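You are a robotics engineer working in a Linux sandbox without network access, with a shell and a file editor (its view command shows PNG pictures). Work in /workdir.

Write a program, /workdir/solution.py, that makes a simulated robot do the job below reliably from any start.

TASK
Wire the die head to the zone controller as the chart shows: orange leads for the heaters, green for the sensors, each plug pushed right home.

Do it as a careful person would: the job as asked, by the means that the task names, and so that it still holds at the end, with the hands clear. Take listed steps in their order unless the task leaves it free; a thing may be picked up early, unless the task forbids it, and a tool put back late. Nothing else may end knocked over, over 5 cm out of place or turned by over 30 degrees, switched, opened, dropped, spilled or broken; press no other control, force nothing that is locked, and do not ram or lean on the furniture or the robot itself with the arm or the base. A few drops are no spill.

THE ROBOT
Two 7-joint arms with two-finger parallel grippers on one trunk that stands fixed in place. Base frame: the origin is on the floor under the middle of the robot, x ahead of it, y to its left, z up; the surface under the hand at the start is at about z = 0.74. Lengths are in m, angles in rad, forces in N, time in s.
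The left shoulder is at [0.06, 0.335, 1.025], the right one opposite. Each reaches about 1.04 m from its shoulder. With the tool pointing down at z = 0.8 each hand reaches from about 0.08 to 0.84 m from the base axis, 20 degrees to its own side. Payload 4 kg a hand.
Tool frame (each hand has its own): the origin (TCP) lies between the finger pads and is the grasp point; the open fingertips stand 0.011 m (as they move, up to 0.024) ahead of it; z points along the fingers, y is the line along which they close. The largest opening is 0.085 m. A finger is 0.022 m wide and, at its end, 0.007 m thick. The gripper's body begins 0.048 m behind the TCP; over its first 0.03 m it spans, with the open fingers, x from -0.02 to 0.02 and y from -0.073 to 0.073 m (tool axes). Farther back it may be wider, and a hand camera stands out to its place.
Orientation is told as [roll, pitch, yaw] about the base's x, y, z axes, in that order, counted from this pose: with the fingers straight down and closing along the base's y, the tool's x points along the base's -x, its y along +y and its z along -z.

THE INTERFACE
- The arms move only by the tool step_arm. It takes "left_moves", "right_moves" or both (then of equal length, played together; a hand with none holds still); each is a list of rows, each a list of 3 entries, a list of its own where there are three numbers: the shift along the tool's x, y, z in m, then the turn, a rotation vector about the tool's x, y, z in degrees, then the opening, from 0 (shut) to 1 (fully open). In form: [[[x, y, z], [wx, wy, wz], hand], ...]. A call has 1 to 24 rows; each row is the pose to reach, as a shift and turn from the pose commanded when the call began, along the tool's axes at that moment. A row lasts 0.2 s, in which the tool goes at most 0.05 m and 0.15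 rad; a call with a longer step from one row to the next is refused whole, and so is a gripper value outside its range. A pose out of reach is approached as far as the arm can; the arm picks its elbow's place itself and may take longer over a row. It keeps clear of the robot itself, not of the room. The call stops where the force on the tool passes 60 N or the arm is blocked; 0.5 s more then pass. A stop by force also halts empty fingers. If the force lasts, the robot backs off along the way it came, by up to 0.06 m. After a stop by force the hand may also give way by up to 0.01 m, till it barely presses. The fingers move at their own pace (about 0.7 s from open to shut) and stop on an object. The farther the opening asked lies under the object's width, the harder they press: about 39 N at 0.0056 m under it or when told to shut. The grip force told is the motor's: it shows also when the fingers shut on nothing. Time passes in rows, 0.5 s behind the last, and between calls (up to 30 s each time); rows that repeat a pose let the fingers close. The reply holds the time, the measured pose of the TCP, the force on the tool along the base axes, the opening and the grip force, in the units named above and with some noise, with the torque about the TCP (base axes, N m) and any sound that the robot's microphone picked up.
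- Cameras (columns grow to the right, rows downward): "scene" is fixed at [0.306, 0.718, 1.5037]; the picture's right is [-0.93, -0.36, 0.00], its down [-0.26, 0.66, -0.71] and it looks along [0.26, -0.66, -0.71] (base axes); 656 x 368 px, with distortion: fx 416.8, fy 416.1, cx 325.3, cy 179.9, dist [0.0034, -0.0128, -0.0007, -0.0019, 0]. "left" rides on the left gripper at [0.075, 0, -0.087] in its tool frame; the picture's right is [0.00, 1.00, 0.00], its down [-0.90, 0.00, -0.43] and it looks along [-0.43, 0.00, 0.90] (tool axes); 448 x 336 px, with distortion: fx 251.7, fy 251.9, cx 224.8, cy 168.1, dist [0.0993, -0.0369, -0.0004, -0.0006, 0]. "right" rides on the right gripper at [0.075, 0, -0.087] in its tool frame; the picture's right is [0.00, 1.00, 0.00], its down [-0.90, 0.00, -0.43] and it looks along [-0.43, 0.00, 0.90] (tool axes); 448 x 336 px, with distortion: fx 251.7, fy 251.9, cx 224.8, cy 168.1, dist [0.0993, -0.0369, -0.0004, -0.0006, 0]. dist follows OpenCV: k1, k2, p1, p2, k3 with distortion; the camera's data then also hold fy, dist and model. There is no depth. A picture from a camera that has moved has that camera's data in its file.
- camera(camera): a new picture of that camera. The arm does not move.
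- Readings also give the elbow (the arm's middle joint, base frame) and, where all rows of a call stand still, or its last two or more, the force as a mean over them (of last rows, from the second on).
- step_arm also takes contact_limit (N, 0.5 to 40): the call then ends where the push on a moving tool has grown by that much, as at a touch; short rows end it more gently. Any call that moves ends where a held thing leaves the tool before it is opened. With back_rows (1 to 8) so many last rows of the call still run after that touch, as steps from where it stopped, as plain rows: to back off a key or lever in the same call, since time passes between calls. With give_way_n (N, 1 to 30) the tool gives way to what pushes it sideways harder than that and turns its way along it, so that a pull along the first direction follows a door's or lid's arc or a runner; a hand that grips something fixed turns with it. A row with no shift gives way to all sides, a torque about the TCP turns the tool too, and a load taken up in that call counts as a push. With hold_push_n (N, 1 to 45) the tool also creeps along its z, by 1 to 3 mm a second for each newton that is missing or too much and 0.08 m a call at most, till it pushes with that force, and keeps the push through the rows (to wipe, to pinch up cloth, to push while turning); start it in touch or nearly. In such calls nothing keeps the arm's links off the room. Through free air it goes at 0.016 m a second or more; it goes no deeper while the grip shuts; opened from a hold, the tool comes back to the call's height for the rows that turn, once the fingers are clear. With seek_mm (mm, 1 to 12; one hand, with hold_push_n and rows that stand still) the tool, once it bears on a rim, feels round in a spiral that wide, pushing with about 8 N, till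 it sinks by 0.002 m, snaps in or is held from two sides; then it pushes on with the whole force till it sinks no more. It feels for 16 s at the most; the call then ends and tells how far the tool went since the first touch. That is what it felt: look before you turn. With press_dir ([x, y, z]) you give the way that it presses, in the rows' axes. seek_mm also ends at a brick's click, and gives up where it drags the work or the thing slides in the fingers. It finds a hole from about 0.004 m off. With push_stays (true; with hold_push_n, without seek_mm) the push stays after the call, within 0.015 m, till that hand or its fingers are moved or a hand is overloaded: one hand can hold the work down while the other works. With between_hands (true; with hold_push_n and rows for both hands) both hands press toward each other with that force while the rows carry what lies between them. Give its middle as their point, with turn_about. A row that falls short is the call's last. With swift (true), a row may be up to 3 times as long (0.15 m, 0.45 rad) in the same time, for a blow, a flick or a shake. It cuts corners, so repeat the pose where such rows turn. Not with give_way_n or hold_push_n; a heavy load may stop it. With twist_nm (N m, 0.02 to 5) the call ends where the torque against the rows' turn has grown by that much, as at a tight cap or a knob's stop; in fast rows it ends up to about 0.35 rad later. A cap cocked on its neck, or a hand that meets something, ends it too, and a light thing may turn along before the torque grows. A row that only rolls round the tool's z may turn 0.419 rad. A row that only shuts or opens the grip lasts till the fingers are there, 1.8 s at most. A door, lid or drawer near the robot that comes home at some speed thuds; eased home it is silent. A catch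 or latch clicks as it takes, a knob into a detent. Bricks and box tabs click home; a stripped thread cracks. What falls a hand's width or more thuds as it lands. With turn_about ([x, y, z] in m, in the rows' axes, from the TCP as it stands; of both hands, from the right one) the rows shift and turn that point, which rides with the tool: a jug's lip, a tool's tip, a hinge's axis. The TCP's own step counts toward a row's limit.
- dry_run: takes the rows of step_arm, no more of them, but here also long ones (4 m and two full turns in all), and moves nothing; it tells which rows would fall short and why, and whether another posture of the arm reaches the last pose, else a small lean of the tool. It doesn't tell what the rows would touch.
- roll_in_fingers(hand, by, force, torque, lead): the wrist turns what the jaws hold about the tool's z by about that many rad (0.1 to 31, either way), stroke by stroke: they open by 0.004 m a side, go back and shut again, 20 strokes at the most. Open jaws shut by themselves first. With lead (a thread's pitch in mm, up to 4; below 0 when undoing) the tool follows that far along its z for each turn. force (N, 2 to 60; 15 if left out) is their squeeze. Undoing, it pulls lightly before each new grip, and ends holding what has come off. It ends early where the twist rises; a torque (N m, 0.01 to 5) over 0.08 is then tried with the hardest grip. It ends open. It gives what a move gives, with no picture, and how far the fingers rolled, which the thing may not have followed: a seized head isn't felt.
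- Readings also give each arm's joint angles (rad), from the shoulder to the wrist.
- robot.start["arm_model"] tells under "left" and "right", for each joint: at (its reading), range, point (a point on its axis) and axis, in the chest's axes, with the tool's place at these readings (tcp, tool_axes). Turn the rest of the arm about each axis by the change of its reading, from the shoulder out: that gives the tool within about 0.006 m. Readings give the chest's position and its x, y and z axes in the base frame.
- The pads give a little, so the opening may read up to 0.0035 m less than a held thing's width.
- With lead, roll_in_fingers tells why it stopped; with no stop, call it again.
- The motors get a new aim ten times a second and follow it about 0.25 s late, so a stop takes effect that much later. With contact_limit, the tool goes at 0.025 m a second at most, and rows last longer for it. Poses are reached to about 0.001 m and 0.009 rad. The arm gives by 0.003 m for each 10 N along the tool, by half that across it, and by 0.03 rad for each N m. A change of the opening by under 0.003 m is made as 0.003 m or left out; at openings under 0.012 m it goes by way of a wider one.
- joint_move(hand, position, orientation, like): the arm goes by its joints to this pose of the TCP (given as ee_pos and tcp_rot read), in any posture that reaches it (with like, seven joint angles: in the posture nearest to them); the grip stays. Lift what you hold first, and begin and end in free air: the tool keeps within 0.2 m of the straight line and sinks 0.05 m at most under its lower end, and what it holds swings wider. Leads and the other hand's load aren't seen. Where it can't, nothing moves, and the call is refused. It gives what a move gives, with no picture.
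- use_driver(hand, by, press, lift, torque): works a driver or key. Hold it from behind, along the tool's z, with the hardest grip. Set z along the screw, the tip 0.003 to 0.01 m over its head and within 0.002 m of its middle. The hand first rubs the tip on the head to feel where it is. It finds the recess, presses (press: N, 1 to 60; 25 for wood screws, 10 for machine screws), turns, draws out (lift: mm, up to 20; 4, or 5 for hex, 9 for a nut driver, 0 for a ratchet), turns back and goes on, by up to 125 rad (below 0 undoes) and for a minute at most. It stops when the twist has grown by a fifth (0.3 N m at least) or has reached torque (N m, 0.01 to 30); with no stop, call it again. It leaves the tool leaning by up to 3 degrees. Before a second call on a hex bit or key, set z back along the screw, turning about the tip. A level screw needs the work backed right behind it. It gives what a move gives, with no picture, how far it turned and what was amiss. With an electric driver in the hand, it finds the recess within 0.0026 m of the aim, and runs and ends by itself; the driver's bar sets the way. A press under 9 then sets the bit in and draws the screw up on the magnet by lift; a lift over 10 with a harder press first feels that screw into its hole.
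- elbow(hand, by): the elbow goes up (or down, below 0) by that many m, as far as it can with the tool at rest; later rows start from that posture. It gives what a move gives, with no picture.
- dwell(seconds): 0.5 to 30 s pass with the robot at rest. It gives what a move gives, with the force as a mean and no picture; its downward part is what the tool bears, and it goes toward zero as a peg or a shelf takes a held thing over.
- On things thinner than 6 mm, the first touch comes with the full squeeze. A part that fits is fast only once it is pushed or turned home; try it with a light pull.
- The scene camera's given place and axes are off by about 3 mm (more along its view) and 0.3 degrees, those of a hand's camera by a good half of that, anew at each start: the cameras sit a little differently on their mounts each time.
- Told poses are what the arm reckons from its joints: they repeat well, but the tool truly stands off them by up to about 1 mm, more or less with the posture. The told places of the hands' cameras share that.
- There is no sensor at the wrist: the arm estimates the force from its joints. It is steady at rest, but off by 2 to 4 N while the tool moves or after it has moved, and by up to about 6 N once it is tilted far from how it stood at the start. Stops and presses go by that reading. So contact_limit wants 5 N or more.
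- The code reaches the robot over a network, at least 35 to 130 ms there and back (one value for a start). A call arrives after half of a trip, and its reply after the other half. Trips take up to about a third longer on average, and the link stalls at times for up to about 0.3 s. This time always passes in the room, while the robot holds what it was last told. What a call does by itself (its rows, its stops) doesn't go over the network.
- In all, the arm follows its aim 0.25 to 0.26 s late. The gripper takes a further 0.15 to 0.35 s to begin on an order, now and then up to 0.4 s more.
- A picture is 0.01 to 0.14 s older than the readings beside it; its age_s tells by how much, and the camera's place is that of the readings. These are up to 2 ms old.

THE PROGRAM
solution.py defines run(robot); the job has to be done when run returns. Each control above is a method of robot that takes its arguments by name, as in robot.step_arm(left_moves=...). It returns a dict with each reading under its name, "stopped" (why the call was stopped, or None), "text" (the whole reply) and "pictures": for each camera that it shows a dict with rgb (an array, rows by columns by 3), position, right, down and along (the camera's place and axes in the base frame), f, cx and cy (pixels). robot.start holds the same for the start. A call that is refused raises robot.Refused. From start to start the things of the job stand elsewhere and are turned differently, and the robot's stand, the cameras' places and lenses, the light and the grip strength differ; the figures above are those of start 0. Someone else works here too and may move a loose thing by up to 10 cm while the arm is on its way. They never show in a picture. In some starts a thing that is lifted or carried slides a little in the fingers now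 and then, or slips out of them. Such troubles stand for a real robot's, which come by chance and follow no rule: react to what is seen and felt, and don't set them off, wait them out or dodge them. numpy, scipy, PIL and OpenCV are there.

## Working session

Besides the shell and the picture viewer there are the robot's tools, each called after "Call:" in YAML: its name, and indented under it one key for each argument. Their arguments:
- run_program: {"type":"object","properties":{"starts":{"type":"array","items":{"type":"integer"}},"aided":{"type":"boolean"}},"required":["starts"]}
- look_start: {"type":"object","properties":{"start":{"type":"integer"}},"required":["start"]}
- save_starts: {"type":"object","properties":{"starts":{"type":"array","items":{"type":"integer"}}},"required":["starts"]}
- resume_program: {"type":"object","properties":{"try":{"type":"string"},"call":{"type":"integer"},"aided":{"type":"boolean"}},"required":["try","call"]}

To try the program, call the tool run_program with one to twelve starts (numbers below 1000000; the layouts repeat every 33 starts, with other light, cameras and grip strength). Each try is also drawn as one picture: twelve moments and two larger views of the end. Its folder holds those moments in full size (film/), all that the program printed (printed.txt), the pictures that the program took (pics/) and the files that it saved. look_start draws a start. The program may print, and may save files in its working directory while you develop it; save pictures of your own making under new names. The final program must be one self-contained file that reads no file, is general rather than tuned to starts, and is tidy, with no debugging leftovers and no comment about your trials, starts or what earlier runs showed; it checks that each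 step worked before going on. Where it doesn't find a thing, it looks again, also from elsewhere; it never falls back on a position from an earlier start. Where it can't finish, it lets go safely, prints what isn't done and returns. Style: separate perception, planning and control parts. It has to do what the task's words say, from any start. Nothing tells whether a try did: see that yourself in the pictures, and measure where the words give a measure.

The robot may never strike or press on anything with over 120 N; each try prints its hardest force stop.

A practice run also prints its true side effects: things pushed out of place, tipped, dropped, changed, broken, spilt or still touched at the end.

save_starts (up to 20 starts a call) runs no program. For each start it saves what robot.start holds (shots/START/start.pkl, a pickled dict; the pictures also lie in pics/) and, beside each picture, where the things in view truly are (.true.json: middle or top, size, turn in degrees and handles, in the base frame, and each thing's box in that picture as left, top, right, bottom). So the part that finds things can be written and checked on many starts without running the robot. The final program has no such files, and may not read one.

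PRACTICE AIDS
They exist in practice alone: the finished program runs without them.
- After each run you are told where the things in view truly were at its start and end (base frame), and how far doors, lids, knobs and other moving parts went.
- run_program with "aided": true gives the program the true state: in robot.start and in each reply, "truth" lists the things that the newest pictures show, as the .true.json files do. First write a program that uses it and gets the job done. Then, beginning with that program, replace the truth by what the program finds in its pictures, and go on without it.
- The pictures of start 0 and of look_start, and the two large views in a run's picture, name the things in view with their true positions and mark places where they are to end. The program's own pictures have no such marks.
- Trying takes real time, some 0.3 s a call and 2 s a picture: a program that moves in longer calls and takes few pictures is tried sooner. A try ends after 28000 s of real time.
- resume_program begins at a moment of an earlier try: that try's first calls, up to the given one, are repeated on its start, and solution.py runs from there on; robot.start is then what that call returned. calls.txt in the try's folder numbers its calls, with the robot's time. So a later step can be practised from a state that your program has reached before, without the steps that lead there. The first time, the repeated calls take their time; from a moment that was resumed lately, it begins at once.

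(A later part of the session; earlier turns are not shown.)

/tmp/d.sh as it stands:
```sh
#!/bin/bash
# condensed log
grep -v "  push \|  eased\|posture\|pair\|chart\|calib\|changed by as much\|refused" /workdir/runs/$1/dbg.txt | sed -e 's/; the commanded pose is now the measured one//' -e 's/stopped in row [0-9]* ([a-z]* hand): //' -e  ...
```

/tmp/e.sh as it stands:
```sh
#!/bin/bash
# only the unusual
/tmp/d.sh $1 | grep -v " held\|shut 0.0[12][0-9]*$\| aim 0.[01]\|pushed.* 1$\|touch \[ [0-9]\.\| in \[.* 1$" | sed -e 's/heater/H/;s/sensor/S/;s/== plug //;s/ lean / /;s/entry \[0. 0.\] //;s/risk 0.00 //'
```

Call:
run_program:
  starts: [49,44,50,72,73,36,37,46,47,85,45,42]
  aided: true

```text
start 49: the program ran to its end; ended at 784 s after 560 calls; force stops 0; side effects: none; picture: runs/019_start49/film.png
truly, at the start (base frame, m): orange heater lead middle [0.471, 0.408, 0.743]; orange heater plug middle [0.604, 0.484, 0.749], turned -77.0 degrees; orange heater plug middle [0.624, 0.399, 0.749], turned -77.0 degrees; green sensor lead middle [0.469, 0.269, 0.743]; green sensor plug middle [0.621, 0.294, 0.747], turned -97.0 degrees; green sensor plug middle [0.611, 0.209, 0.747], turned -97.0 degrees; orange heater lead middle [0.457, 0.076, 0.744]; orange heater plug middle [0.587, 0.152, 0.749], turned -79.0 degrees; orange heater plug middle [0.604, 0.066, 0.749], turned -79.0 degrees; green sensor lead middle [0.357, 0.1, 0.742]; green sensor plug middle [0.508, 0.133, 0.747], turned -94.0 degrees; green sensor plug middle [0.502, 0.047, 0.747], turned -94.0 degrees; orange heater lead middle [0.425, -0.117, 0.743]; orange heater plug middle [0.577, -0.095, 0.749], turned -98.0 degrees; orange heater plug middle [0.564, -0.18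, 0.749], turned -98.0 degrees; green sensor lead middle [0.384, -0.241, 0.743]
truly, at the end (base frame, m): orange heater lead middle [0.56, 0.118, 0.779]; orange heater plug middle [0.652, -0.087, 0.79], turned -90.0 degrees; orange heater plug middle [0.652, 0.325, 0.79], turned -90.0 degrees; green sensor lead middle [0.555, 0.074, 0.774]; green sensor plug middle [0.653, 0.279, 0.79], turned -90.0 degrees; green sensor plug middle [0.652, -0.133, 0.79], turned -90.0 degrees; orange heater lead middle [0.52, 0.103, 0.76]; orange heater plug middle [0.652, 0.233, 0.79], turned -90.0 degrees; orange heater plug middle [0.652, 0.005, 0.79], turned -90.0 degrees; green sensor lead middle [0.517, 0.081, 0.761]; green sensor plug middle [0.653, 0.187, 0.79], turned -90.0 degrees; green sensor plug middle [0.652, -0.041, 0.79], turned -90.0 degrees; orange heater lead middle [0.529, -0.019, 0.762]; orange heater plug middle [0.652, 0.141, 0.79], turned -90.0 degrees; orange heater plug middle [0.652, -0.179, 0.79], turned -90.0 degrees; green sensor lead middle [0.545, -0.066, 0.771]
fails 0 shifts 3 extra pushes 0
All plugs are home.

start 44: the program ran to its end; ended at 1636 s after 1044 calls; force stops 0; side effects: none; picture: runs/019_start44/film.png
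truly, at the start (base frame, m): orange heater lead middle [0.481, 0.327, 0.744]; orange heater plug middle [0.622, 0.321, 0.749], turned -98.0 degrees; orange heater plug middle [0.61, 0.234, 0.749], turned -98.0 degrees; green sensor lead middle [0.416, 0.149, 0.743]; green sensor plug middle [0.532, 0.255, 0.747], turned -60.0 degrees; green sensor plug middle [0.564, 0.174, 0.747], turned -70.0 degrees; orange heater lead middle [0.4, 0.05, 0.743]; orange heater plug middle [0.541, 0.112, 0.749], turned -83.0 degrees; orange heater plug middle [0.552, 0.024, 0.749], turned -83.0 degrees; green sensor lead middle [0.458, -0.092, 0.743]; green sensor plug middle [0.595, -0.021, 0.747], turned -79.0 degrees; green sensor plug middle [0.611, -0.106, 0.747], turned -79.0 degrees; orange heater lead middle [0.42, -0.263, 0.743]; orange heater plug middle [0.529, -0.153, 0.749], turned -62.0 degrees; orange heater plug middle [0.567, -0.23, 0.749], turned -63.0 degrees; green sensor lead middle [0.481, -0.319, 0.743]
truly, at the end (base frame, m): orange heater lead middle [0.555, 0.077, 0.775]; orange heater plug middle [0.652, 0.275, 0.79], turned -90.0 degrees; orange heater plug middle [0.652, -0.136, 0.79], turned -92.0 degrees; green sensor lead middle [0.498, 0.211, 0.757]; green sensor plug middle [0.653, 0.229, 0.79], turned -90.0 degrees; green sensor plug middle [0.425, 0.28, 0.752], turned -70.0 degrees; orange heater lead middle [0.527, 0.077, 0.765]; orange heater plug middle [0.652, 0.183, 0.79], turned -90.0 degrees; orange heater plug middle [0.652, -0.045, 0.79], turned -90.0 degrees; green sensor lead middle [0.519, 0.007, 0.764]; green sensor plug middle [0.652, 0.137, 0.79], turned -90.0 degrees; green sensor plug middle [0.65, -0.093, 0.79], turned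 -85.0 degrees; orange heater lead middle [0.544, -0.06, 0.769]; orange heater plug middle [0.651, 0.09, 0.79], turned -88.0 degrees; orange heater plug middle [0.652, -0.229, 0.79], turned -91.0 degrees; green sensor lead middle [0.546, -0.13, 0.778]
Stopped: too many tries have failed
fails 17 shifts 8 extra pushes 1
Not done: sensor socket 2 of the die head is empty

start 50: the program ran to its end; ended at 727 s after 528 calls; force stops 0; side effects: none; picture: runs/019_start50/film.png
truly, at the start (base frame, m): orange heater lead middle [0.47, 0.325, 0.743]; orange heater plug middle [0.622, 0.346, 0.749], turned -99.0 degrees; orange heater plug middle [0.609, 0.26, 0.749], turned -99.0 degrees; green sensor lead middle [0.515, 0.179, 0.743]; green sensor plug middle [0.666, 0.209, 0.747], turned -95.0 degrees; green sensor plug middle [0.659, 0.123, 0.747], turned -95.0 degrees; orange heater lead middle [0.504, 0.054, 0.743]; orange heater plug middle [0.656, 0.074, 0.749], turned -99.0 degrees; orange heater plug middle [0.643, -0.011, 0.749], turned -99.0 degrees; green sensor lead middle [0.47, -0.095, 0.743]; green sensor plug middle [0.622, -0.074, 0.747], turned -99.0 degrees; green sensor plug middle [0.609, -0.159, 0.747], turned -99.0 degrees; orange heater lead middle [0.528, -0.328, 0.744]; orange heater plug middle [0.66, -0.257, 0.749], turned -83.0 degrees; orange heater plug middle [0.671, -0.343, 0.749], turned -83.0 degrees; green sensor lead middle [0.445, -0.362, 0.743]
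truly, at the end (base frame, m): orange heater lead middle [0.575, 0.024, 0.762]; orange heater plug middle [0.702, 0.133, 0.79], turned -90.0 degrees; orange heater plug middle [0.702, -0.095, 0.79], turned -90.0 degrees; green sensor lead middle [0.608, -0.022, 0.767]; green sensor plug middle [0.702, 0.179, 0.79], turned -90.0 degrees; green sensor plug middle [0.702, -0.233, 0.79], turned -90.0 degrees; orange heater lead middle [0.606, 0.015, 0.77]; orange heater plug middle [0.702, 0.225, 0.79], turned -90.0 degrees; orange heater plug middle [0.702, -0.187, 0.79], turned -90.0 degrees; green sensor lead middle [0.576, -0.001, 0.759]; green sensor plug middle [0.702, 0.087, 0.79], turned -90.0 degrees; green sensor plug middle [0.702, -0.141, 0.79], turned -90.0 degrees; orange heater lead middle [0.583, -0.126, 0.76]; orange heater plug middle [0.702, 0.041, 0.79], turned -90.0 degrees; orange heater plug middle [0.702, -0.279, 0.79], turned -90.0 degrees; green sensor lead middle [0.579, -0.166, 0.763]
fails 0 shifts 2 extra pushes 0
All plugs are home.

start 72: the program ran to its end; ended at 978 s after 647 calls; force stops 0; side effects: none; picture: runs/019_start72/film.png
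truly, at the start (base frame, m): orange heater lead middle [0.463, 0.37, 0.743]; orange heater plug middle [0.616, 0.381, 0.749], turned -103.0 degrees; orange heater plug middle [0.597, 0.296, 0.749], turned -103.0 degrees; green sensor lead middle [0.313, 0.19, 0.743]; green sensor plug middle [0.467, 0.19, 0.747], turned -106.0 degrees; green sensor plug middle [0.443, 0.108, 0.747], turned -106.0 degrees; orange heater lead middle [0.365, 0.046, 0.743]; orange heater plug middle [0.515, 0.059, 0.749], turned -100.0 degrees; orange heater plug middle [0.503, -0.026, 0.749], turned -95.0 degrees; green sensor lead middle [0.288, -0.054, 0.743]; green sensor plug middle [0.43, 0.008, 0.747], turned -85.0 degrees; green sensor plug middle [0.44, -0.078, 0.747], turned -82.0 degrees; orange heater lead middle [0.317, -0.313, 0.743]; orange heater plug middle [0.424, -0.204, 0.749], turned -61.0 degrees; orange heater plug middle [0.467, -0.279, 0.749], turned -61.0 degrees; green sensor lead middle [0.475, -0.444, 0.743]
truly, at the end (base frame, m): orange heater lead middle [0.439, 0.021, 0.765]; orange heater plug middle [0.552, -0.095, 0.79], turned -90.0 degrees; orange heater plug middle [0.552, 0.133, 0.79], turned -90.0 degrees; green sensor lead middle [0.461, -0.023, 0.766]; green sensor plug middle [0.552, 0.179, 0.79], turned -90.0 degrees; green sensor plug middle [0.552, -0.233, 0.79], turned -90.0 degrees; orange heater lead middle [0.456, 0.016, 0.766]; orange heater plug middle [0.552, 0.225, 0.79], turned -90.0 degrees; orange heater plug middle [0.552, -0.187, 0.79], turned -91.0 degrees; green sensor lead middle [0.436, 0.004, 0.758]; green sensor plug middle [0.553, 0.087, 0.79], turned -90.0 degrees; green sensor plug middle [0.552, -0.141,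 0.79], turned -90.0 degrees; orange heater lead middle [0.429, -0.12, 0.761]; orange heater plug middle [0.552, 0.041, 0.79], turned -90.0 degrees; orange heater plug middle [0.552, -0.279, 0.79], turned -90.0 degrees; green sensor lead middle [0.441, -0.165, 0.776]
fails 0 shifts 3 extra pushes 2
All plugs are home.

start 73: the program ran to its end; ended at 948 s after 664 calls; force stops 0; side effects: none; picture: runs/019_start73/film.png
truly, at the start (base frame, m): orange heater lead middle [0.518, 0.422, 0.743]; orange heater plug middle [0.642, 0.513, 0.749], turned -70.0 degrees; orange heater plug middle [0.671, 0.432, 0.749], turned -70.0 degrees; green sensor lead middle [0.416, 0.229, 0.743]; green sensor plug middle [0.564, 0.296, 0.747], turned -78.0 degrees; green sensor plug middle [0.56, 0.208, 0.747], turned -82.0 degrees; orange heater lead middle [0.397, 0.133, 0.743]; orange heater plug middle [0.536, 0.166, 0.749], turned -98.0 degrees; orange heater plug middle [0.551, 0.08, 0.749], turned -95.0 degrees; green sensor lead middle [0.411, -0.047, 0.743]; green sensor plug middle [0.552, 0.012, 0.747], turned -83.0 degrees; green sensor plug middle [0.562, -0.073, 0.747], turned -83.0 degrees; orange heater lead middle [0.395, -0.206, 0.743]; orange heater plug middle [0.533, -0.141, 0.749], turned -81.0 degrees; orange heater plug middle [0.547, -0.226, 0.749], turned -81.0 degrees; green sensor lead middle [0.458, -0.326, 0.743]
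truly, at the end (base frame, m): orange heater lead middle [0.559, 0.117, 0.777]; orange heater plug middle [0.652, -0.087, 0.789], turned -90.0 degrees; orange heater plug middle [0.652, 0.325, 0.79], turned -90.0 degrees; green sensor lead middle [0.52, 0.095, 0.762]; green sensor plug middle [0.653, 0.187, 0.79], turned -90.0 degrees; green sensor plug middle [0.652, -0.041, 0.79], turned -91.0 degrees; orange heater lead middle [0.531, -0.015, 0.758]; orange heater plug middle [0.652, 0.141, 0.789], turned -90.0 degrees; orange heater plug middle [0.652, -0.179, 0.79], turned -90.0 degrees; green sensor lead middle [0.556, 0.072, 0.769]; green sensor plug middle [0.652, 0.279, 0.79], turned -90.0 degrees; green sensor plug middle [0.652, -0.133, 0.79], turned -90.0 degrees; orange heater lead middle [0.541, 0.103, 0.762]; orange heater plug middle [0.652, 0.005, 0.79], turned -90.0 degrees; orange heater plug middle [0.652, 0.233, 0.79], turned -90.0 degrees; green sensor lead middle [0.548, -0.066, 0.773]
fails 3 shifts 5 extra pushes 0
All plugs are home.

start 36: the program ran to its end; ended at 1019 s after 721 calls; force stops 0; side effects: none; picture: runs/019_start36/film.png
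truly, at the start (base frame, m): orange heater lead middle [0.495, 0.319, 0.743]; orange heater plug middle [0.633, 0.387, 0.749], turned -80.0 degrees; orange heater plug middle [0.647, 0.301, 0.749], turned -80.0 degrees; green sensor lead middle [0.441, 0.165, 0.743]; green sensor plug middle [0.593, 0.192, 0.747], turned -96.0 degrees; green sensor plug middle [0.584, 0.107, 0.747], turned -96.0 degrees; orange heater lead middle [0.467, 0.02, 0.743]; orange heater plug middle [0.614, 0.066, 0.749], turned -89.0 degrees; orange heater plug middle [0.615, -0.021, 0.749], turned -89.0 degrees; green sensor lead middle [0.468, -0.101, 0.743]; green sensor plug middle [0.618, -0.069, 0.747], turned -94.0 degrees; green sensor plug middle [0.612, -0.155, 0.747], turned -94.0 degrees; orange heater lead middle [0.381, -0.227, 0.743]; orange heater plug middle [0.532, -0.199, 0.749], turned -96.0 degrees; orange heater plug middle [0.523, -0.285, 0.749], turned -96.0 degrees; green sensor lead middle [0.529, -0.503, 0.743]
truly, at the end (base frame, m): orange heater lead middle [0.54, 0.018, 0.764]; orange heater plug middle [0.652, -0.095, 0.79], turned -90.0 degrees; orange heater plug middle [0.652, 0.133, 0.79], turned -90.0 degrees; green sensor lead middle [0.558, -0.033, 0.764]; green sensor plug middle [0.652, 0.179, 0.79], turned -91.0 degrees; green sensor plug middle [0.652, -0.233, 0.79], turned -90.0 degrees; orange heater lead middle [0.549, -0.017, 0.759]; orange heater plug middle [0.625, 0.199, 0.755], turned -47.0 degrees; orange heater plug middle [0.652, -0.187, 0.79], turned -90.0 degrees; green sensor lead middle [0.525, -0.018, 0.756]; green sensor plug middle [0.652, 0.087, 0.79], turned -90.0 degrees; green sensor plug middle [0.652, -0.141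, 0.79], turned -90.0 degrees; orange heater lead middle [0.529, -0.12, 0.762]; orange heater plug middle [0.652, 0.041, 0.79], turned -90.0 degrees; orange heater plug middle [0.652, -0.279, 0.79], turned -90.0 degrees; green sensor lead middle [0.53, -0.163, 0.763]
fails 5 shifts 2 extra pushes 2
Not done: heater socket 1 of the controller is empty

start 37: the program ran to its end; ended at 785 s after 557 calls; force stops 0; side effects: none; picture: runs/019_start37/film.png
truly, at the start (base frame, m): orange heater lead middle [0.563, 0.612, 0.743]; orange heater plug middle [0.71, 0.567, 0.749], turned -123.0 degrees; orange heater plug middle [0.662, 0.495, 0.749], turned -124.0 degrees; green sensor lead middle [0.377, 0.295, 0.743]; green sensor plug middle [0.52, 0.352, 0.747], turned -84.0 degrees; green sensor plug middle [0.528, 0.266, 0.747], turned -84.0 degrees; orange heater lead middle [0.375, 0.18, 0.743]; orange heater plug middle [0.523, 0.22, 0.749], turned -91.0 degrees; orange heater plug middle [0.521, 0.133, 0.749], turned -91.0 degrees; green sensor lead middle [0.383, 0.03, 0.743]; green sensor plug middle [0.529, 0.076, 0.747], turned -88.0 degrees; green sensor plug middle [0.531, -0.01, 0.747], turned -89.0 degrees; orange heater lead middle [0.297, -0.024, 0.742]; orange heater plug middle [0.445, 0.013, 0.749], turned -92.0 degrees; orange heater plug middle [0.442, -0.071, 0.749], turned -92.0 degrees; green sensor lead middle [0.541, -0.23, 0.743]
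truly, at the end (base frame, m): orange heater lead middle [0.487, 0.175, 0.764]; orange heater plug middle [0.602, 0.055, 0.79], turned -90.0 degrees; orange heater plug middle [0.602, 0.283, 0.79], turned -90.0 degrees; green sensor lead middle [0.507, 0.12, 0.766]; green sensor plug middle [0.602, 0.329, 0.79], turned -90.0 degrees; green sensor plug middle [0.602, -0.083, 0.79], turned -90.0 degrees; orange heater lead middle [0.499, 0.061, 0.765]; orange heater plug middle [0.602, 0.191, 0.79], turned -90.0 degrees; orange heater plug middle [0.602, -0.129, 0.79], turned -90.0 degrees; green sensor lead middle [0.469, 0.109, 0.758]; green sensor plug middle [0.602, 0.237, 0.79], turned -90.0 degrees; green sensor plug middle [0.602, 0.009, 0.79], turned -90.0 degrees; orange heater lead middle [0.508, 0.16, 0.768]; orange heater plug middle [0.602, 0.375, 0.79], turned -90.0 degrees; orange heater plug middle [0.602, -0.037, 0.79], turned -90.0 degrees; green sensor lead middle [0.495, -0.014, 0.778]
fails 0 shifts 3 extra pushes 0
All plugs are home.

start 46: the program ran to its end; ended at 886 s after 630 calls; force stops 0; side effects: none; picture: runs/019_start46/film.png
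truly, at the start (base frame, m): orange heater lead middle [0.576, 0.391, 0.743]; orange heater plug middle [0.702, 0.479, 0.749], turned -72.0 degrees; orange heater plug middle [0.729, 0.396, 0.749], turned -72.0 degrees; green sensor lead middle [0.426, 0.213, 0.743]; green sensor plug middle [0.552, 0.301, 0.747], turned -71.0 degrees; green sensor plug middle [0.58, 0.219, 0.747], turned -71.0 degrees; orange heater lead middle [0.452, 0.08, 0.743]; orange heater plug middle [0.579, 0.162, 0.749], turned -75.0 degrees; orange heater plug middle [0.606, 0.085, 0.749], turned -73.0 degrees; green sensor lead middle [0.459, 0.052, 0.745]; green sensor plug middle [0.608, 0.027, 0.747], turned -122.0 degrees; green sensor plug middle [0.574, -0.053, 0.747], turned -111.0 degrees; orange heater lead middle [0.452, -0.182, 0.743]; orange heater plug middle [0.598, -0.132, 0.749], turned -88.0 degrees; orange heater plug middle [0.601, -0.219, 0.749], turned -88.0 degrees; green sensor lead middle [0.558, -0.363, 0.743]
truly, at the end (base frame, m): orange heater lead middle [0.561, 0.118, 0.776]; orange heater plug middle [0.652, -0.087, 0.789], turned -90.0 degrees; orange heater plug middle [0.652, 0.325, 0.79], turned -90.0 degrees; green sensor lead middle [0.555, 0.073, 0.77]; green sensor plug middle [0.653, 0.279, 0.79], turned -90.0 degrees; green sensor plug middle [0.652, -0.133, 0.79], turned -90.0 degrees; orange heater lead middle [0.525, 0.086, 0.759]; orange heater plug middle [0.652, 0.233, 0.79], turned -90.0 degrees; orange heater plug middle [0.652, 0.005, 0.79], turned -90.0 degrees; green sensor lead middle [0.539, 0.079, 0.762]; green sensor plug middle [0.652, -0.041, 0.79], turned -90.0 degrees; green sensor plug middle [0.652, 0.187, 0.79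], turned -90.0 degrees; orange heater lead middle [0.529, -0.018, 0.762]; orange heater plug middle [0.652, 0.141, 0.79], turned -90.0 degrees; orange heater plug middle [0.652, -0.179, 0.79], turned -90.0 degrees; green sensor lead middle [0.543, -0.065, 0.776]
fails 0 shifts 5 extra pushes 1
All plugs are home.

start 47: the program ran to its end; ended at 852 s after 600 calls; force stops 0; side effects: none; picture: runs/019_start47/film.png
truly, at the start (base frame, m): orange heater lead middle [0.554, 0.349, 0.743]; orange heater plug middle [0.684, 0.431, 0.749], turned -74.0 degrees; orange heater plug middle [0.707, 0.348, 0.749], turned -74.0 degrees; green sensor lead middle [0.493, 0.198, 0.743]; green sensor plug middle [0.638, 0.26, 0.747], turned -80.0 degrees; green sensor plug middle [0.642, 0.174, 0.747], turned -83.0 degrees; orange heater lead middle [0.459, 0.081, 0.743]; orange heater plug middle [0.591, 0.124, 0.749], turned -93.0 degrees; orange heater plug middle [0.62, 0.043, 0.749], turned -95.0 degrees; green sensor lead middle [0.442, -0.087, 0.743]; green sensor plug middle [0.576, -0.012, 0.747], turned -76.0 degrees; green sensor plug middle [0.595, -0.096, 0.747], turned -76.0 degrees; orange heater lead middle [0.526, -0.249, 0.744]; orange heater plug middle [0.658, -0.172, 0.749], turned -81.0 degrees; orange heater plug middle [0.672, -0.258, 0.749], turned -81.0 degrees; green sensor lead middle [0.425, -0.202, 0.743]
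truly, at the end (base frame, m): orange heater lead middle [0.579, 0.076, 0.777]; orange heater plug middle [0.702, -0.045, 0.789], turned -90.0 degrees; orange heater plug middle [0.702, 0.183, 0.79], turned -90.0 degrees; green sensor lead middle [0.607, 0.022, 0.767]; green sensor plug middle [0.703, 0.229, 0.79], turned -90.0 degrees; green sensor plug middle [0.702, -0.183, 0.79], turned -90.0 degrees; orange heater lead middle [0.607, 0.068, 0.763]; orange heater plug middle [0.702, 0.275, 0.79], turned -90.0 degrees; orange heater plug middle [0.702, -0.137, 0.79], turned -90.0 degrees; green sensor lead middle [0.568, 0.023, 0.757]; green sensor plug middle [0.703, 0.137, 0.79], turned -90.0 degrees; green sensor plug middle [0.702, -0.091, 0.79], turned -90.0 degrees; orange heater lead middle [0.58, -0.073, 0.761]; orange heater plug middle [0.702, 0.091, 0.79], turned -90.0 degrees; orange heater plug middle [0.702, -0.229, 0.79], turned -90.0 degrees; green sensor lead middle [0.58, -0.116, 0.762]
fails 0 shifts 5 extra pushes 0
All plugs are home.

start 85: the program ran to its end; ended at 770 s after 566 calls; force stops 0; side effects: none; picture: runs/019_start85/film.png
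truly, at the start (base frame, m): orange heater lead middle [0.521, 0.437, 0.743]; orange heater plug middle [0.671, 0.406, 0.749], turned -118.0 degrees; orange heater plug middle [0.63, 0.329, 0.749], turned -118.0 degrees; green sensor lead middle [0.44, 0.161, 0.743]; green sensor plug middle [0.585, 0.213, 0.747], turned -87.0 degrees; green sensor plug middle [0.59, 0.127, 0.747], turned -87.0 degrees; orange heater lead middle [0.473, -0.031, 0.746]; orange heater plug middle [0.616, 0.018, 0.749], turned -89.0 degrees; orange heater plug middle [0.617, -0.068, 0.749], turned -89.0 degrees; green sensor lead middle [0.371, -0.004, 0.742]; green sensor plug middle [0.522, 0.024, 0.747], turned -95.0 degrees; green sensor plug middle [0.514, -0.061, 0.747], turned -96.0 degrees; orange heater lead middle [0.45, -0.341, 0.743]; orange heater plug middle [0.563, -0.236, 0.749], turned -63.0 degrees; orange heater plug middle [0.6, -0.314, 0.749], turned -67.0 degrees; green sensor lead middle [0.399, -0.444, 0.744]
truly, at the end (base frame, m): orange heater lead middle [0.559, 0.017, 0.776]; orange heater plug middle [0.652, -0.187, 0.79], turned -90.0 degrees; orange heater plug middle [0.652, 0.225, 0.79], turned -90.0 degrees; green sensor lead middle [0.519, -0.014, 0.76]; green sensor plug middle [0.652, 0.087, 0.79], turned -90.0 degrees; green sensor plug middle [0.652, -0.141, 0.79], turned -90.0 degrees; orange heater lead middle [0.517, 0.01, 0.76]; orange heater plug middle [0.652, 0.133, 0.79], turned -90.0 degrees; orange heater plug middle [0.652, -0.095, 0.79], turned -90.0 degrees; green sensor lead middle [0.557, -0.03, 0.768]; green sensor plug middle [0.653, 0.179, 0.79], turned -90.0 degrees; green sensor plug middle [0.652, -0.233, 0.79],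 turned -90.0 degrees; orange heater lead middle [0.529, -0.114, 0.766]; orange heater plug middle [0.652, 0.041, 0.79], turned -90.0 degrees; orange heater plug middle [0.652, -0.279, 0.79], turned -90.0 degrees; green sensor lead middle [0.544, -0.165, 0.777]
fails 0 shifts 3 extra pushes 0
All plugs are home.

start 45: the program ran to its end; ended at 733 s after 554 calls; force stops 0; side effects: none; picture: runs/019_start45/film.png
truly, at the start (base frame, m): orange heater lead middle [0.46, 0.372, 0.743]; orange heater plug middle [0.613, 0.362, 0.749], turned -110.0 degrees; orange heater plug middle [0.583, 0.281, 0.749], turned -110.0 degrees; green sensor lead middle [0.471, 0.143, 0.743]; green sensor plug middle [0.613, 0.202, 0.747], turned -84.0 degrees; green sensor plug middle [0.623, 0.116, 0.747], turned -84.0 degrees; orange heater lead middle [0.428, -0.023, 0.743]; orange heater plug middle [0.551, 0.069, 0.749], turned -70.0 degrees; orange heater plug middle [0.582, -0.012, 0.749], turned -70.0 degrees; green sensor lead middle [0.431, -0.134, 0.743]; green sensor plug middle [0.577, -0.084, 0.747], turned -87.0 degrees; green sensor plug middle [0.581, -0.17, 0.747], turned -87.0 degrees; orange heater lead middle [0.376, -0.289, 0.743]; orange heater plug middle [0.5, -0.199, 0.749], turned -70.0 degrees; orange heater plug middle [0.529, -0.28, 0.749], turned -70.0 degrees; green sensor lead middle [0.49, -0.468, 0.743]
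truly, at the end (base frame, m): orange heater lead middle [0.56, 0.019, 0.773]; orange heater plug middle [0.652, -0.187, 0.79], turned -90.0 degrees; orange heater plug middle [0.652, 0.225, 0.79], turned -90.0 degrees; green sensor lead middle [0.556, -0.027, 0.768]; green sensor plug middle [0.652, 0.179, 0.79], turned -90.0 degrees; green sensor plug middle [0.652, -0.233, 0.79], turned -90.0 degrees; orange heater lead middle [0.517, 0.016, 0.758]; orange heater plug middle [0.652, 0.133, 0.79], turned -90.0 degrees; orange heater plug middle [0.652, -0.095, 0.79], turned -90.0 degrees; green sensor lead middle [0.518, -0.026, 0.757]; green sensor plug middle [0.652, 0.087, 0.79], turned -90.0 degrees; green sensor plug middle [0.652, -0.141, 0.79], turned -90.0 degrees; orange heater lead middle [0.529, -0.117, 0.765]; orange heater plug middle [0.652, 0.041, 0.79], turned -90.0 degrees; orange heater plug middle [0.652, -0.279, 0.79], turned -90.0 degrees; green sensor lead middle [0.529, -0.165, 0.765]
fails 0 shifts 3 extra pushes 0
All plugs are home.

start 42: the program ran to its end; ended at 1208 s after 803 calls; force stops 0; side effects: none; picture: runs/019_start42/film.png
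truly, at the start (base frame, m): orange heater lead middle [0.599, 0.431, 0.743]; orange heater plug middle [0.752, 0.443, 0.749], turned -102.0 degrees; orange heater plug middle [0.734, 0.358, 0.749], turned -102.0 degrees; green sensor lead middle [0.491, 0.197, 0.743]; green sensor plug middle [0.634, 0.248, 0.747], turned -84.0 degrees; green sensor plug middle [0.644, 0.162, 0.747], turned -84.0 degrees; orange heater lead middle [0.467, 0.158, 0.743]; orange heater plug middle [0.613, 0.205, 0.749], turned -88.0 degrees; orange heater plug middle [0.615, 0.119, 0.749], turned -88.0 degrees; green sensor lead middle [0.398, 0.012, 0.742]; green sensor plug middle [0.543, 0.063, 0.747], turned -87.0 degrees; green sensor plug middle [0.548, -0.023, 0.747], turned -87.0 degrees; orange heater lead middle [0.468, -0.169, 0.743]; orange heater plug middle [0.622, -0.169, 0.749], turned -107.0 degrees; orange heater plug middle [0.597, -0.252, 0.749], turned -107.0 degrees; green sensor lead middle [0.518, -0.321, 0.743]
truly, at the end (base frame, m): orange heater lead middle [0.609, 0.067, 0.779]; orange heater plug middle [0.702, -0.137, 0.79], turned -90.0 degrees; orange heater plug middle [0.702, 0.275, 0.79], turned -90.0 degrees; green sensor lead middle [0.566, 0.021, 0.762]; green sensor plug middle [0.703, 0.137, 0.79], turned -90.0 degrees; green sensor plug middle [0.702, -0.091, 0.79], turned -90.0 degrees; orange heater lead middle [0.567, 0.062, 0.76]; orange heater plug middle [0.702, 0.183, 0.79], turned -90.0 degrees; orange heater plug middle [0.702, -0.045, 0.79], turned -90.0 degrees; green sensor lead middle [0.619, 0.01, 0.769]; green sensor plug middle [0.701, 0.227, 0.79], turned -85.0 degrees; green sensor plug middle [0.702, -0.183, 0.79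], turned -91.0 degrees; orange heater lead middle [0.59, -0.061, 0.763]; orange heater plug middle [0.702, 0.091, 0.79], turned -90.0 degrees; orange heater plug middle [0.702, -0.229, 0.79], turned -90.0 degrees; green sensor lead middle [0.62, -0.114, 0.771]
fails 1 shifts 6 extra pushes 4
All plugs are home.
```

```bash
cd /workdir; for r in 44; do echo "=== $r"; /tmp/e.sh 019_start$r | cut -c1-130; done
```

```text
=== 44
#30 8 S [-0.102 0.173] 21 -> [-0.258 0.24 ] right 12 cost 1.37
#54 moved 8 [-0.25 0.24] [-0.217 0.28] 55 0.04 
#54 4 H [-0.124 0.11 ] 6 -> [-0.223 0.15 ] right 12 cost 1.37
#78 11 S [-0.071 -0.022] 11 -> 3 left 12 cost 0.49
#115 10 S [-0.052 -0.107] -18 -> 7 right 12 cost -4.50
#152 4 H [-0.216 0.15 ] 2 -> 2 right 22 cost 0.69
#175 pushed [2.4 0.2 0. ] [-19. -4. 2.] 0
#200 5 H [-0.114 0.022] 8 -> 6 right 12 cost -4.52
#235 1 H [-0.099 -0.231] 27 -> 10 right 12 cost 0.63
#272 3 H [-0.133 -0.15 ] 17 -> 4 left 12 cost -4.48
#308 0 H [-0.054 0.234] -7 -> 8 right 22 cost 0.74
#344 moved 2 [-0.04 0.32] [-0.084 0.30] 62 0.04 
#344 moved 6 [-0.13 0.254 ] [-0.10 0.23] 31 0.15 
#344 moved 8 [-0.21 0.28] [-0.10 0.20] 10 0.13 
#344 8 S [-0.101 0.202] 10 -> [-0.301 0.293] left 3 entry [-45. 0.] CORD risk 0.27 cost 3.80
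#352 shut 0.0029
#369 moved 2 [-0.084 0.30] [-0.14 0.28] 64 0.06 
#369 moved 6 [-0.10 0.23] [-0.09 0.19] 30 0.04 
#369 moved 8 [-0.23 0.17] [-0.16 0.18] -31 0.08 
#369 6 S [-0.095 0.192] 30 -> [-0.258 -0.18 ] left 12 entry [ 0. 45.] risk 0.32 cost 2.74
#398 moved 2 [-0.14 0.28] [-0.16 0.25] 78 0.05 
#398 moved 6 [-0.25 -0.18] [-0.243 -0.134] -52 0.16 EDGE UP 5 -0
#398 moved 8 [-0.16 0.18] [-0.15 0.18] 36 0.07 
#398 2 H [-0.161 0.259] 78 -> 0 left 12 cost -4.30
#436 moved 6 [-0.243 -0.134] [-0.21 -0.05] -58 0.10 
#436 8 S [-0.156 0.19 ] 33 -> 1 left 12 entry [-30. 25.] risk 0.30 cost 1.31
#477 6 S [-0.211 -0.057] -58 -> [-0.302 0.109] right 3 entry [ 0. 45.] CORD risk 0.43 cost -1.45
#485 shut 0.0036
#487 TUG [3.9 0.4 1.2]
#488 TUG [ 4.3 -1.3 1.2]
#489 TUG [4.8 0.4 1.2]
#493 FAILED
#503 moved 6 [-0.21 -0.05] [-0.20 -0.05] -51 0.10 UP 11 6
#503 6 S [-0.208 -0.058] -51 -> 9 right 28 entry [ 0. -45.] risk 0.65 cost -2.85
#515 FAILED
#525 moved 6 [-0.20 -0.05] [-0.20 -0.05] -48 0.18 
#525 6 S [-0.203 -0.055] -48 -> 9 right 12 risk 2.00 cost 0.73
#537 FAILED
#547 moved 6 [-0.20 -0.06] [-0.20 -0.04] 147 0.18 UP 12 -8
#547 6 S [-0.201 -0.045] 147 -> [-0.246 0.081] right 41 entry [-30. -45.] risk 0.37 cost 0.01
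#550 aim 0.49 5.9 7 [4.7 0.5 2.7] yaw -135 tilt 116
#559 FAILED
#569 moved 6 [-0.20 -0.04] [-0.19 -0.03] 158 0.26 
#569 6 S [-0.198 -0.04 ] 158 -> [-0.143 -0.175] right 3 CORD cost -0.82
#576 shut 0.0029
#578 TUG [3.6 0.2 0.9]
#579 TUG [4. 0.7 2.2]
#580 TUG [6.5 2.2 0.5]
#584 FAILED
#594 moved 6 [-0.19 -0.03] [-0.19 -0.05] -71 0.15 
#594 6 S [-0.19 -0.057] -71 -> 9 right 12 risk 2.00 cost 1.87
#605 FAILED
#615 6 S [-0.193 -0.054] -71 -> [-0.265 0.21 ] left 22 entry [-100. 0.] CORD risk 0.50 cost 1.78
#622 shut 0.0
#625 FAILED
#635 moved 6 [-0.19 -0.05] [-0.19 -0.03] 111 0.12 UP 10 -10
#635 6 S [-0.192 -0.033] 111 -> 9 left 23 entry [-60. 25.] risk 1.32 cost 0.76
#636 dry left hand would fall short: row 6, 7, 8 (row 6: joint 4, 6 at its end (1 is at the shoulder); short by 0.008 m and 0.0 ra
#636 6 S [-0.192 -0.033] 111 -> 9 right 23 entry [-60. 25.] risk 1.32 cost 1.20
#639 aim 0.25 1.0 5 [-0.7 -1.3 4.1] yaw -97 tilt 119
#648 FAILED
#658 moved 6 [-0.19 -0.033 ] [-0.19 -0.027 ] 112 0.16 
#658 6 S [-0.193 -0.027] 112 -> [-0.168 -0.142] right 22 CORD cost -0.04
#665 shut 0.0029
#667 TUG [5.6 3.4 2.1]
#671 FAILED
#681 moved 6 [-0.19 -0.027 ] [-0.16 -0.03] -22 0.21 EDGE UP 5 0
#681 6 S [-0.165 -0.031] -22 -> [-0.264 0.071] right 33 risk 1.64 cost 2.52
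#684 aim 0.67 1.0 0 [-0.5 7.6 3.4] yaw 37 tilt 116
#708 moved 6 [-0.25 0.06] [-0.27 0.03] -84 0.07 EDGE 
#708 6 S [-0.271 0.036] -84 -> [-0.262 0.183] right 12 entry [ 0. -25.] risk 0.23 cost 0.27
#709 dry right hand would fall short: row 8, 9, 10 (row 8: the arm would meet the robot's body; short by 0.013 m and 0.07 rad; ano
#709 6 S [-0.271 0.036] -84 -> [-0.257 0.17 ] left 12 entry [ 0. -25.] risk 0.23 cost 0.35
#738 moved 6 [-0.25 0.18] [-0.22 0.18] -60 0.20 
#738 6 S [-0.226 0.185] -60 -> 9 right 12 entry [ 0. -45.] risk 2.00 cost 1.43
#741 aim 0.21 6.3 7 [-5.8 0.5 7.1] yaw -2 tilt 93
#747 FAILED
#757 moved 6 [-0.22 0.17] [-0.209 0.19] -35 0.16 
#757 6 S [-0.209 0.197] -35 -> 9 right 33 risk 0.64 cost -0.32
#760 aim 0.52 1.6 4 [-1.1 -0.1 7.1] yaw -2 tilt 92
#768 FAILED
#778 6 S [-0.209 0.197] -36 -> 9 right 33 risk 0.37 cost 0.65
#781 aim 0.51 1.7 4 [-1. -0.1 7.1] yaw -2 tilt 92
#789 FAILED
#799 6 S [-0.209 0.197] -37 -> 9 right 33 entry [ 0. -25.] risk 0.55 cost 1.51
#802 aim 0.55 1.2 3 [-0.4 0.4 7.1] yaw -2 tilt 93
#811 FAILED
#821 9 S [-0.037 -0.353] -59 -> [-0.049 -0.33 ] right 0 PIN risk 0.30 cost 1.98
#848 moved 9 [-0.075 -0.33 ] [-0.04 -0.36] -57 0.04 
#848 9 S [-0.05 -0.365] -57 -> 5 left 33 cost 1.20
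#869 pushed [ 0.9 0. -0.1] [-19. 1. 1.] 0
#875 WIGGLE 21.0 [ 0.2 -0.2 0. ] [-20. 2. 2.]
#877 pushed [ 0.5 -0.3 -0.1] [-21. 2. 2.] 0
#880 in [ 5.4 0. -1.4] 0
#884 THUMB S socket 3 of the controller 5.4 [-0.8 0.2 0.3] 0.0112
#888 WIGGLE 21.0 [ 2.7 -1.1 -1.5] [-20. 1. 3.]
#891 WIGGLE 27.0 [ 2.8 -0.4 -2.2] [-26. 2. 2.]
#895 pushed [ 3. -0.2 -2.4] [-32. 1. 2.] 0
#910 moved 7 [-0.08 -0.42] [-0.103 -0.36] -70 0.04 
#910 7 S [-0.103 -0.366] -70 -> 11 right 12 cost -4.41
#925 touch [11.1 0.2 -0.3] [-2. -1. -1.]
#926 SEEK 5 [ 5.8 -0.1 -0.8] 0
#947 6 S [-0.208 0.195] -37 -> 9 right 33 entry [ 0. 25.] risk 0.76 cost 2.93
#950 aim 0.53 1.4 4 [-0.4 -0.3 7.1] yaw -3 tilt 93
#959 FAILED
#969 6 S [-0.207 0.196] -35 -> 9 right 33 risk 0.88 cost 5.15
#972 FAILED
#982 6 S [-0.207 0.196] -35 -> [-0.224 0.33 ] left 0 PIN risk 2.30 cost 5.63
#1009 moved 6 [-0.25 0.33] [-0.24 0.28] 21 0.10 
#1009 6 S [-0.242 0.283] 21 -> 9 right 12 entry [ 0. -25.] risk 1.60 cost 1.73
#1021 FAILED
#1031 6 S [-0.242 0.282] 22 -> 9 right 22 entry [-30. 0.] risk 1.60 cost 2.80
#1034 aim 0.21 5.2 2 [-4. 2. 5.1] yaw -0 tilt 90
#1043 FAILED
```

```bash
cd /workdir; for r in 36; do echo "=== $r"; /tmp/e.sh 019_start$r | cut -c1-170; done
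```

```text
=== 36
#30 6 S [-0.073 0.242] -6 -> 1 left 12 cost 0.48
#66 8 S [-0.081 0.156] -5 -> 9 right 12 cost -4.51
#103 0 H [-0.05 0.116] 1 -> [-0.083 0.27 ] left 12 cost 1.31
#127 moved 0 [-0.075 0.27 ] [-0.06 0.28] 38 0.04 
#127 10 S [-0.046 -0.019] -6 -> 3 left 12 cost 0.50
#165 9 S [-0.053 -0.105] -5 -> 7 right 12 entry [20. 0.] risk 0.15 cost -4.23
#208 0 H [-0.063 0.281] 41 -> [-0.209 0.227] left 3 entry [-30. 25.] CORD risk 0.30 cost 3.04
#215 shut 0.0
#218 FAILED
#228 moved 0 [-0.06 0.28] [-0.02 0.27] 24 0.11 
#228 5 H [-0.047 0.028] 3 -> 8 right 12 cost 0.49
#266 moved 0 [-0.02 0.27] [-0.03 0.27] 25 0.05 
#266 0 H [-0.04 0.275] 25 -> [-0.274 0.104] left 3 entry [ 0. 25.] CORD risk 0.23 cost -1.26
#273 shut 0.0
#276 FAILED
#286 0 H [-0.039 0.278] 27 -> [-0.263 0.094] left 3 entry [ 0. 45.] CORD risk 0.32 cost -0.10
#293 shut 0.0
#296 FAILED
#306 0 H [-0.04 0.281] 28 -> [-0.111 0.059] left 3 entry [-80. 0.] CORD risk 0.40 cost 0.15
#313 shut 0.0
#316 FAILED
#326 1 H [-0.017 0.352] 10 -> 2 left 22 cost 0.72
#363 2 H [-0.031 0.436] 25 -> 6 left 12 cost -4.44
#401 3 H [-0.141 -0.235] -6 -> 10 right 12 cost 0.80
#437 4 H [-0.132 -0.148] -3 -> 4 left 12 cost -4.48
#473 7 S [-0.037 -0.336] 34 -> 5 right 12 cost 0.53
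#488 touch [11.4 -0.3 -0.3] [-1. -0. -1.]
#489 SEEK 5 [ 7. -0.1 0.7] 0
#509 moved 11 [ 0.01 -0.40] [-0.01 -0.34] -61 0.04 
#509 11 S [-0.016 -0.347] -61 -> [-0.049 -0.36 ] right 0 PIN risk 0.30 cost -3.29
#536 moved 11 [-0.075 -0.36 ] [-0.07 -0.33] -63 0.04 
#536 11 S [-0.079 -0.334] -63 -> 11 right 12 cost -4.46
#573 0 H [-0.038 0.283] 26 -> [-0.112 0.039] left 3 entry [-30. 45.] CORD risk 0.37 cost 1.19
#580 shut 0.0012
#583 TUG [-0.4 2.9 1.1]
#584 TUG [1.4 4.3 1.6]
#585 TUG [-0.1 5. 2.4]
#590 FAILED
#600 moved 0 [-0.03 0.283 ] [-0.03 0.249 ] 50 0.21 
#621 EXTRA survey 12 []
#642 moved 0 [-0.033 0.24] [-0.03 0.24] 55 0.25 
#642 EXTRA survey 12 []
#663 moved 0 [-0.033 0.24] [-0.03 0.24] 56 0.25 
#663 EXTRA survey 12 []
#667 inspect [[nan, 0.7, 0.1, 0.1, 0.2, 0.0], [nan, -2.1, -0.4, 1.1, -0.1, -0.6]]
#671 THUMB S socket 1 of the controller 0.6 [ 0.2 -0. 1.7] 0.0112
#676 pushed [3.4 2.7 0.4] [-20. 2. 4.] 0
#686 THUMB S socket 2 of the controller 0.0 [-0.3 -0.6 0.9] 0.0108
#690 pushed [ 3.2 -1.9 -0.8] [-19. 1. 3.] 0
#696 inspect [[0.1, 0.2, 0.5, -0.4, 0.2, -0.6], [0.8, 0.6, 0.0, 0.2, 0.7, 0.7]]
#717 EXTRA survey 12 []
#721 inspect [[nan, -0.9, 0.1, 0.3, 0.0, -0.1], [nan, -0.0, -0.7, -0.7, -0.4, -0.9]]
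#721 inspect [[0.4, 0.5, 0.5, 0.3, 0.4, -0.1], [0.7, 0.6, 0.0, 0.2, 0.4, 0.6]]
```

```bash
cd /workdir; python3 /tmp/cm.py 019_start44 30:-0.16,0.2:0.22 78:-0.16,0.2:0.22 308:-0.16,0.2:0.22 344:-0.16,0.2:0.22 369:-0.16,0.2:0.22 398:-0.16,0.05:0.28 477:-0.16,0.05:0.28 778:-0.18,0.2:0.15
```

```text
019_start44 30 8s+0.17>[-0.26  0.24]r12(0.0/1.4) 8s+0.17>[-0.26  0.24]r22(0.0/1.5) 11s-0.02>[-0.26 -0.06]l12(0.0/1.5)
019_start44 78 11s-0.02>3l12(0.0/0.5) 10s-0.11>7r12(0.0/0.5) 10s-0.11>7l12(0.0/0.6)
019_start44 308 0h+0.23>8r22(0.0/0.7) 0h+0.23>8l12e-15,0(0.1/0.7) 2h+0.32>0l12(0.0/0.9)
019_start44 344 8s+0.20>CORD[-0.3   0.29]l3e-45,0(0.3/3.8) 8s+0.20>CORD[-0.3   0.29]r3e-45,0(0.3/3.8) 2h+0.30>0l12(0.0/-4.5)
019_start44 369 6s+0.19>[-0.26 -0.18]l12e0,45(0.3/2.7) 6s+0.19>[-0.08  0.15]r12e0,45(0.3/3.1) 6s+0.19>[-0.26 -0.18]l22e0,45(0.3/3.1)
019_start44 398 2h+0.26>0l12(0.0/-4.3) 2h+0.26>0l22e20,0(0.1/-3.8) 2h+0.26>0l33e0,-45(0.3/-2.6)
019_start44 477 6s-0.06>CORD[-0.3   0.11]r3Re0,45(0.4/-1.9) 6s-0.06>CORD[-0.3   0.11]l3Re0,45(0.4/-1.9) 6s-0.06>CORD[-0.3  -0.02]l3(1.0/-0.7)
019_start44 778 6s+0.20>[-0.27  0.18]r33(0.4/-2.9) 6s+0.20>9r33(0.4/-2.8) 6s+0.20>9r22(1.1/-2.2)
```

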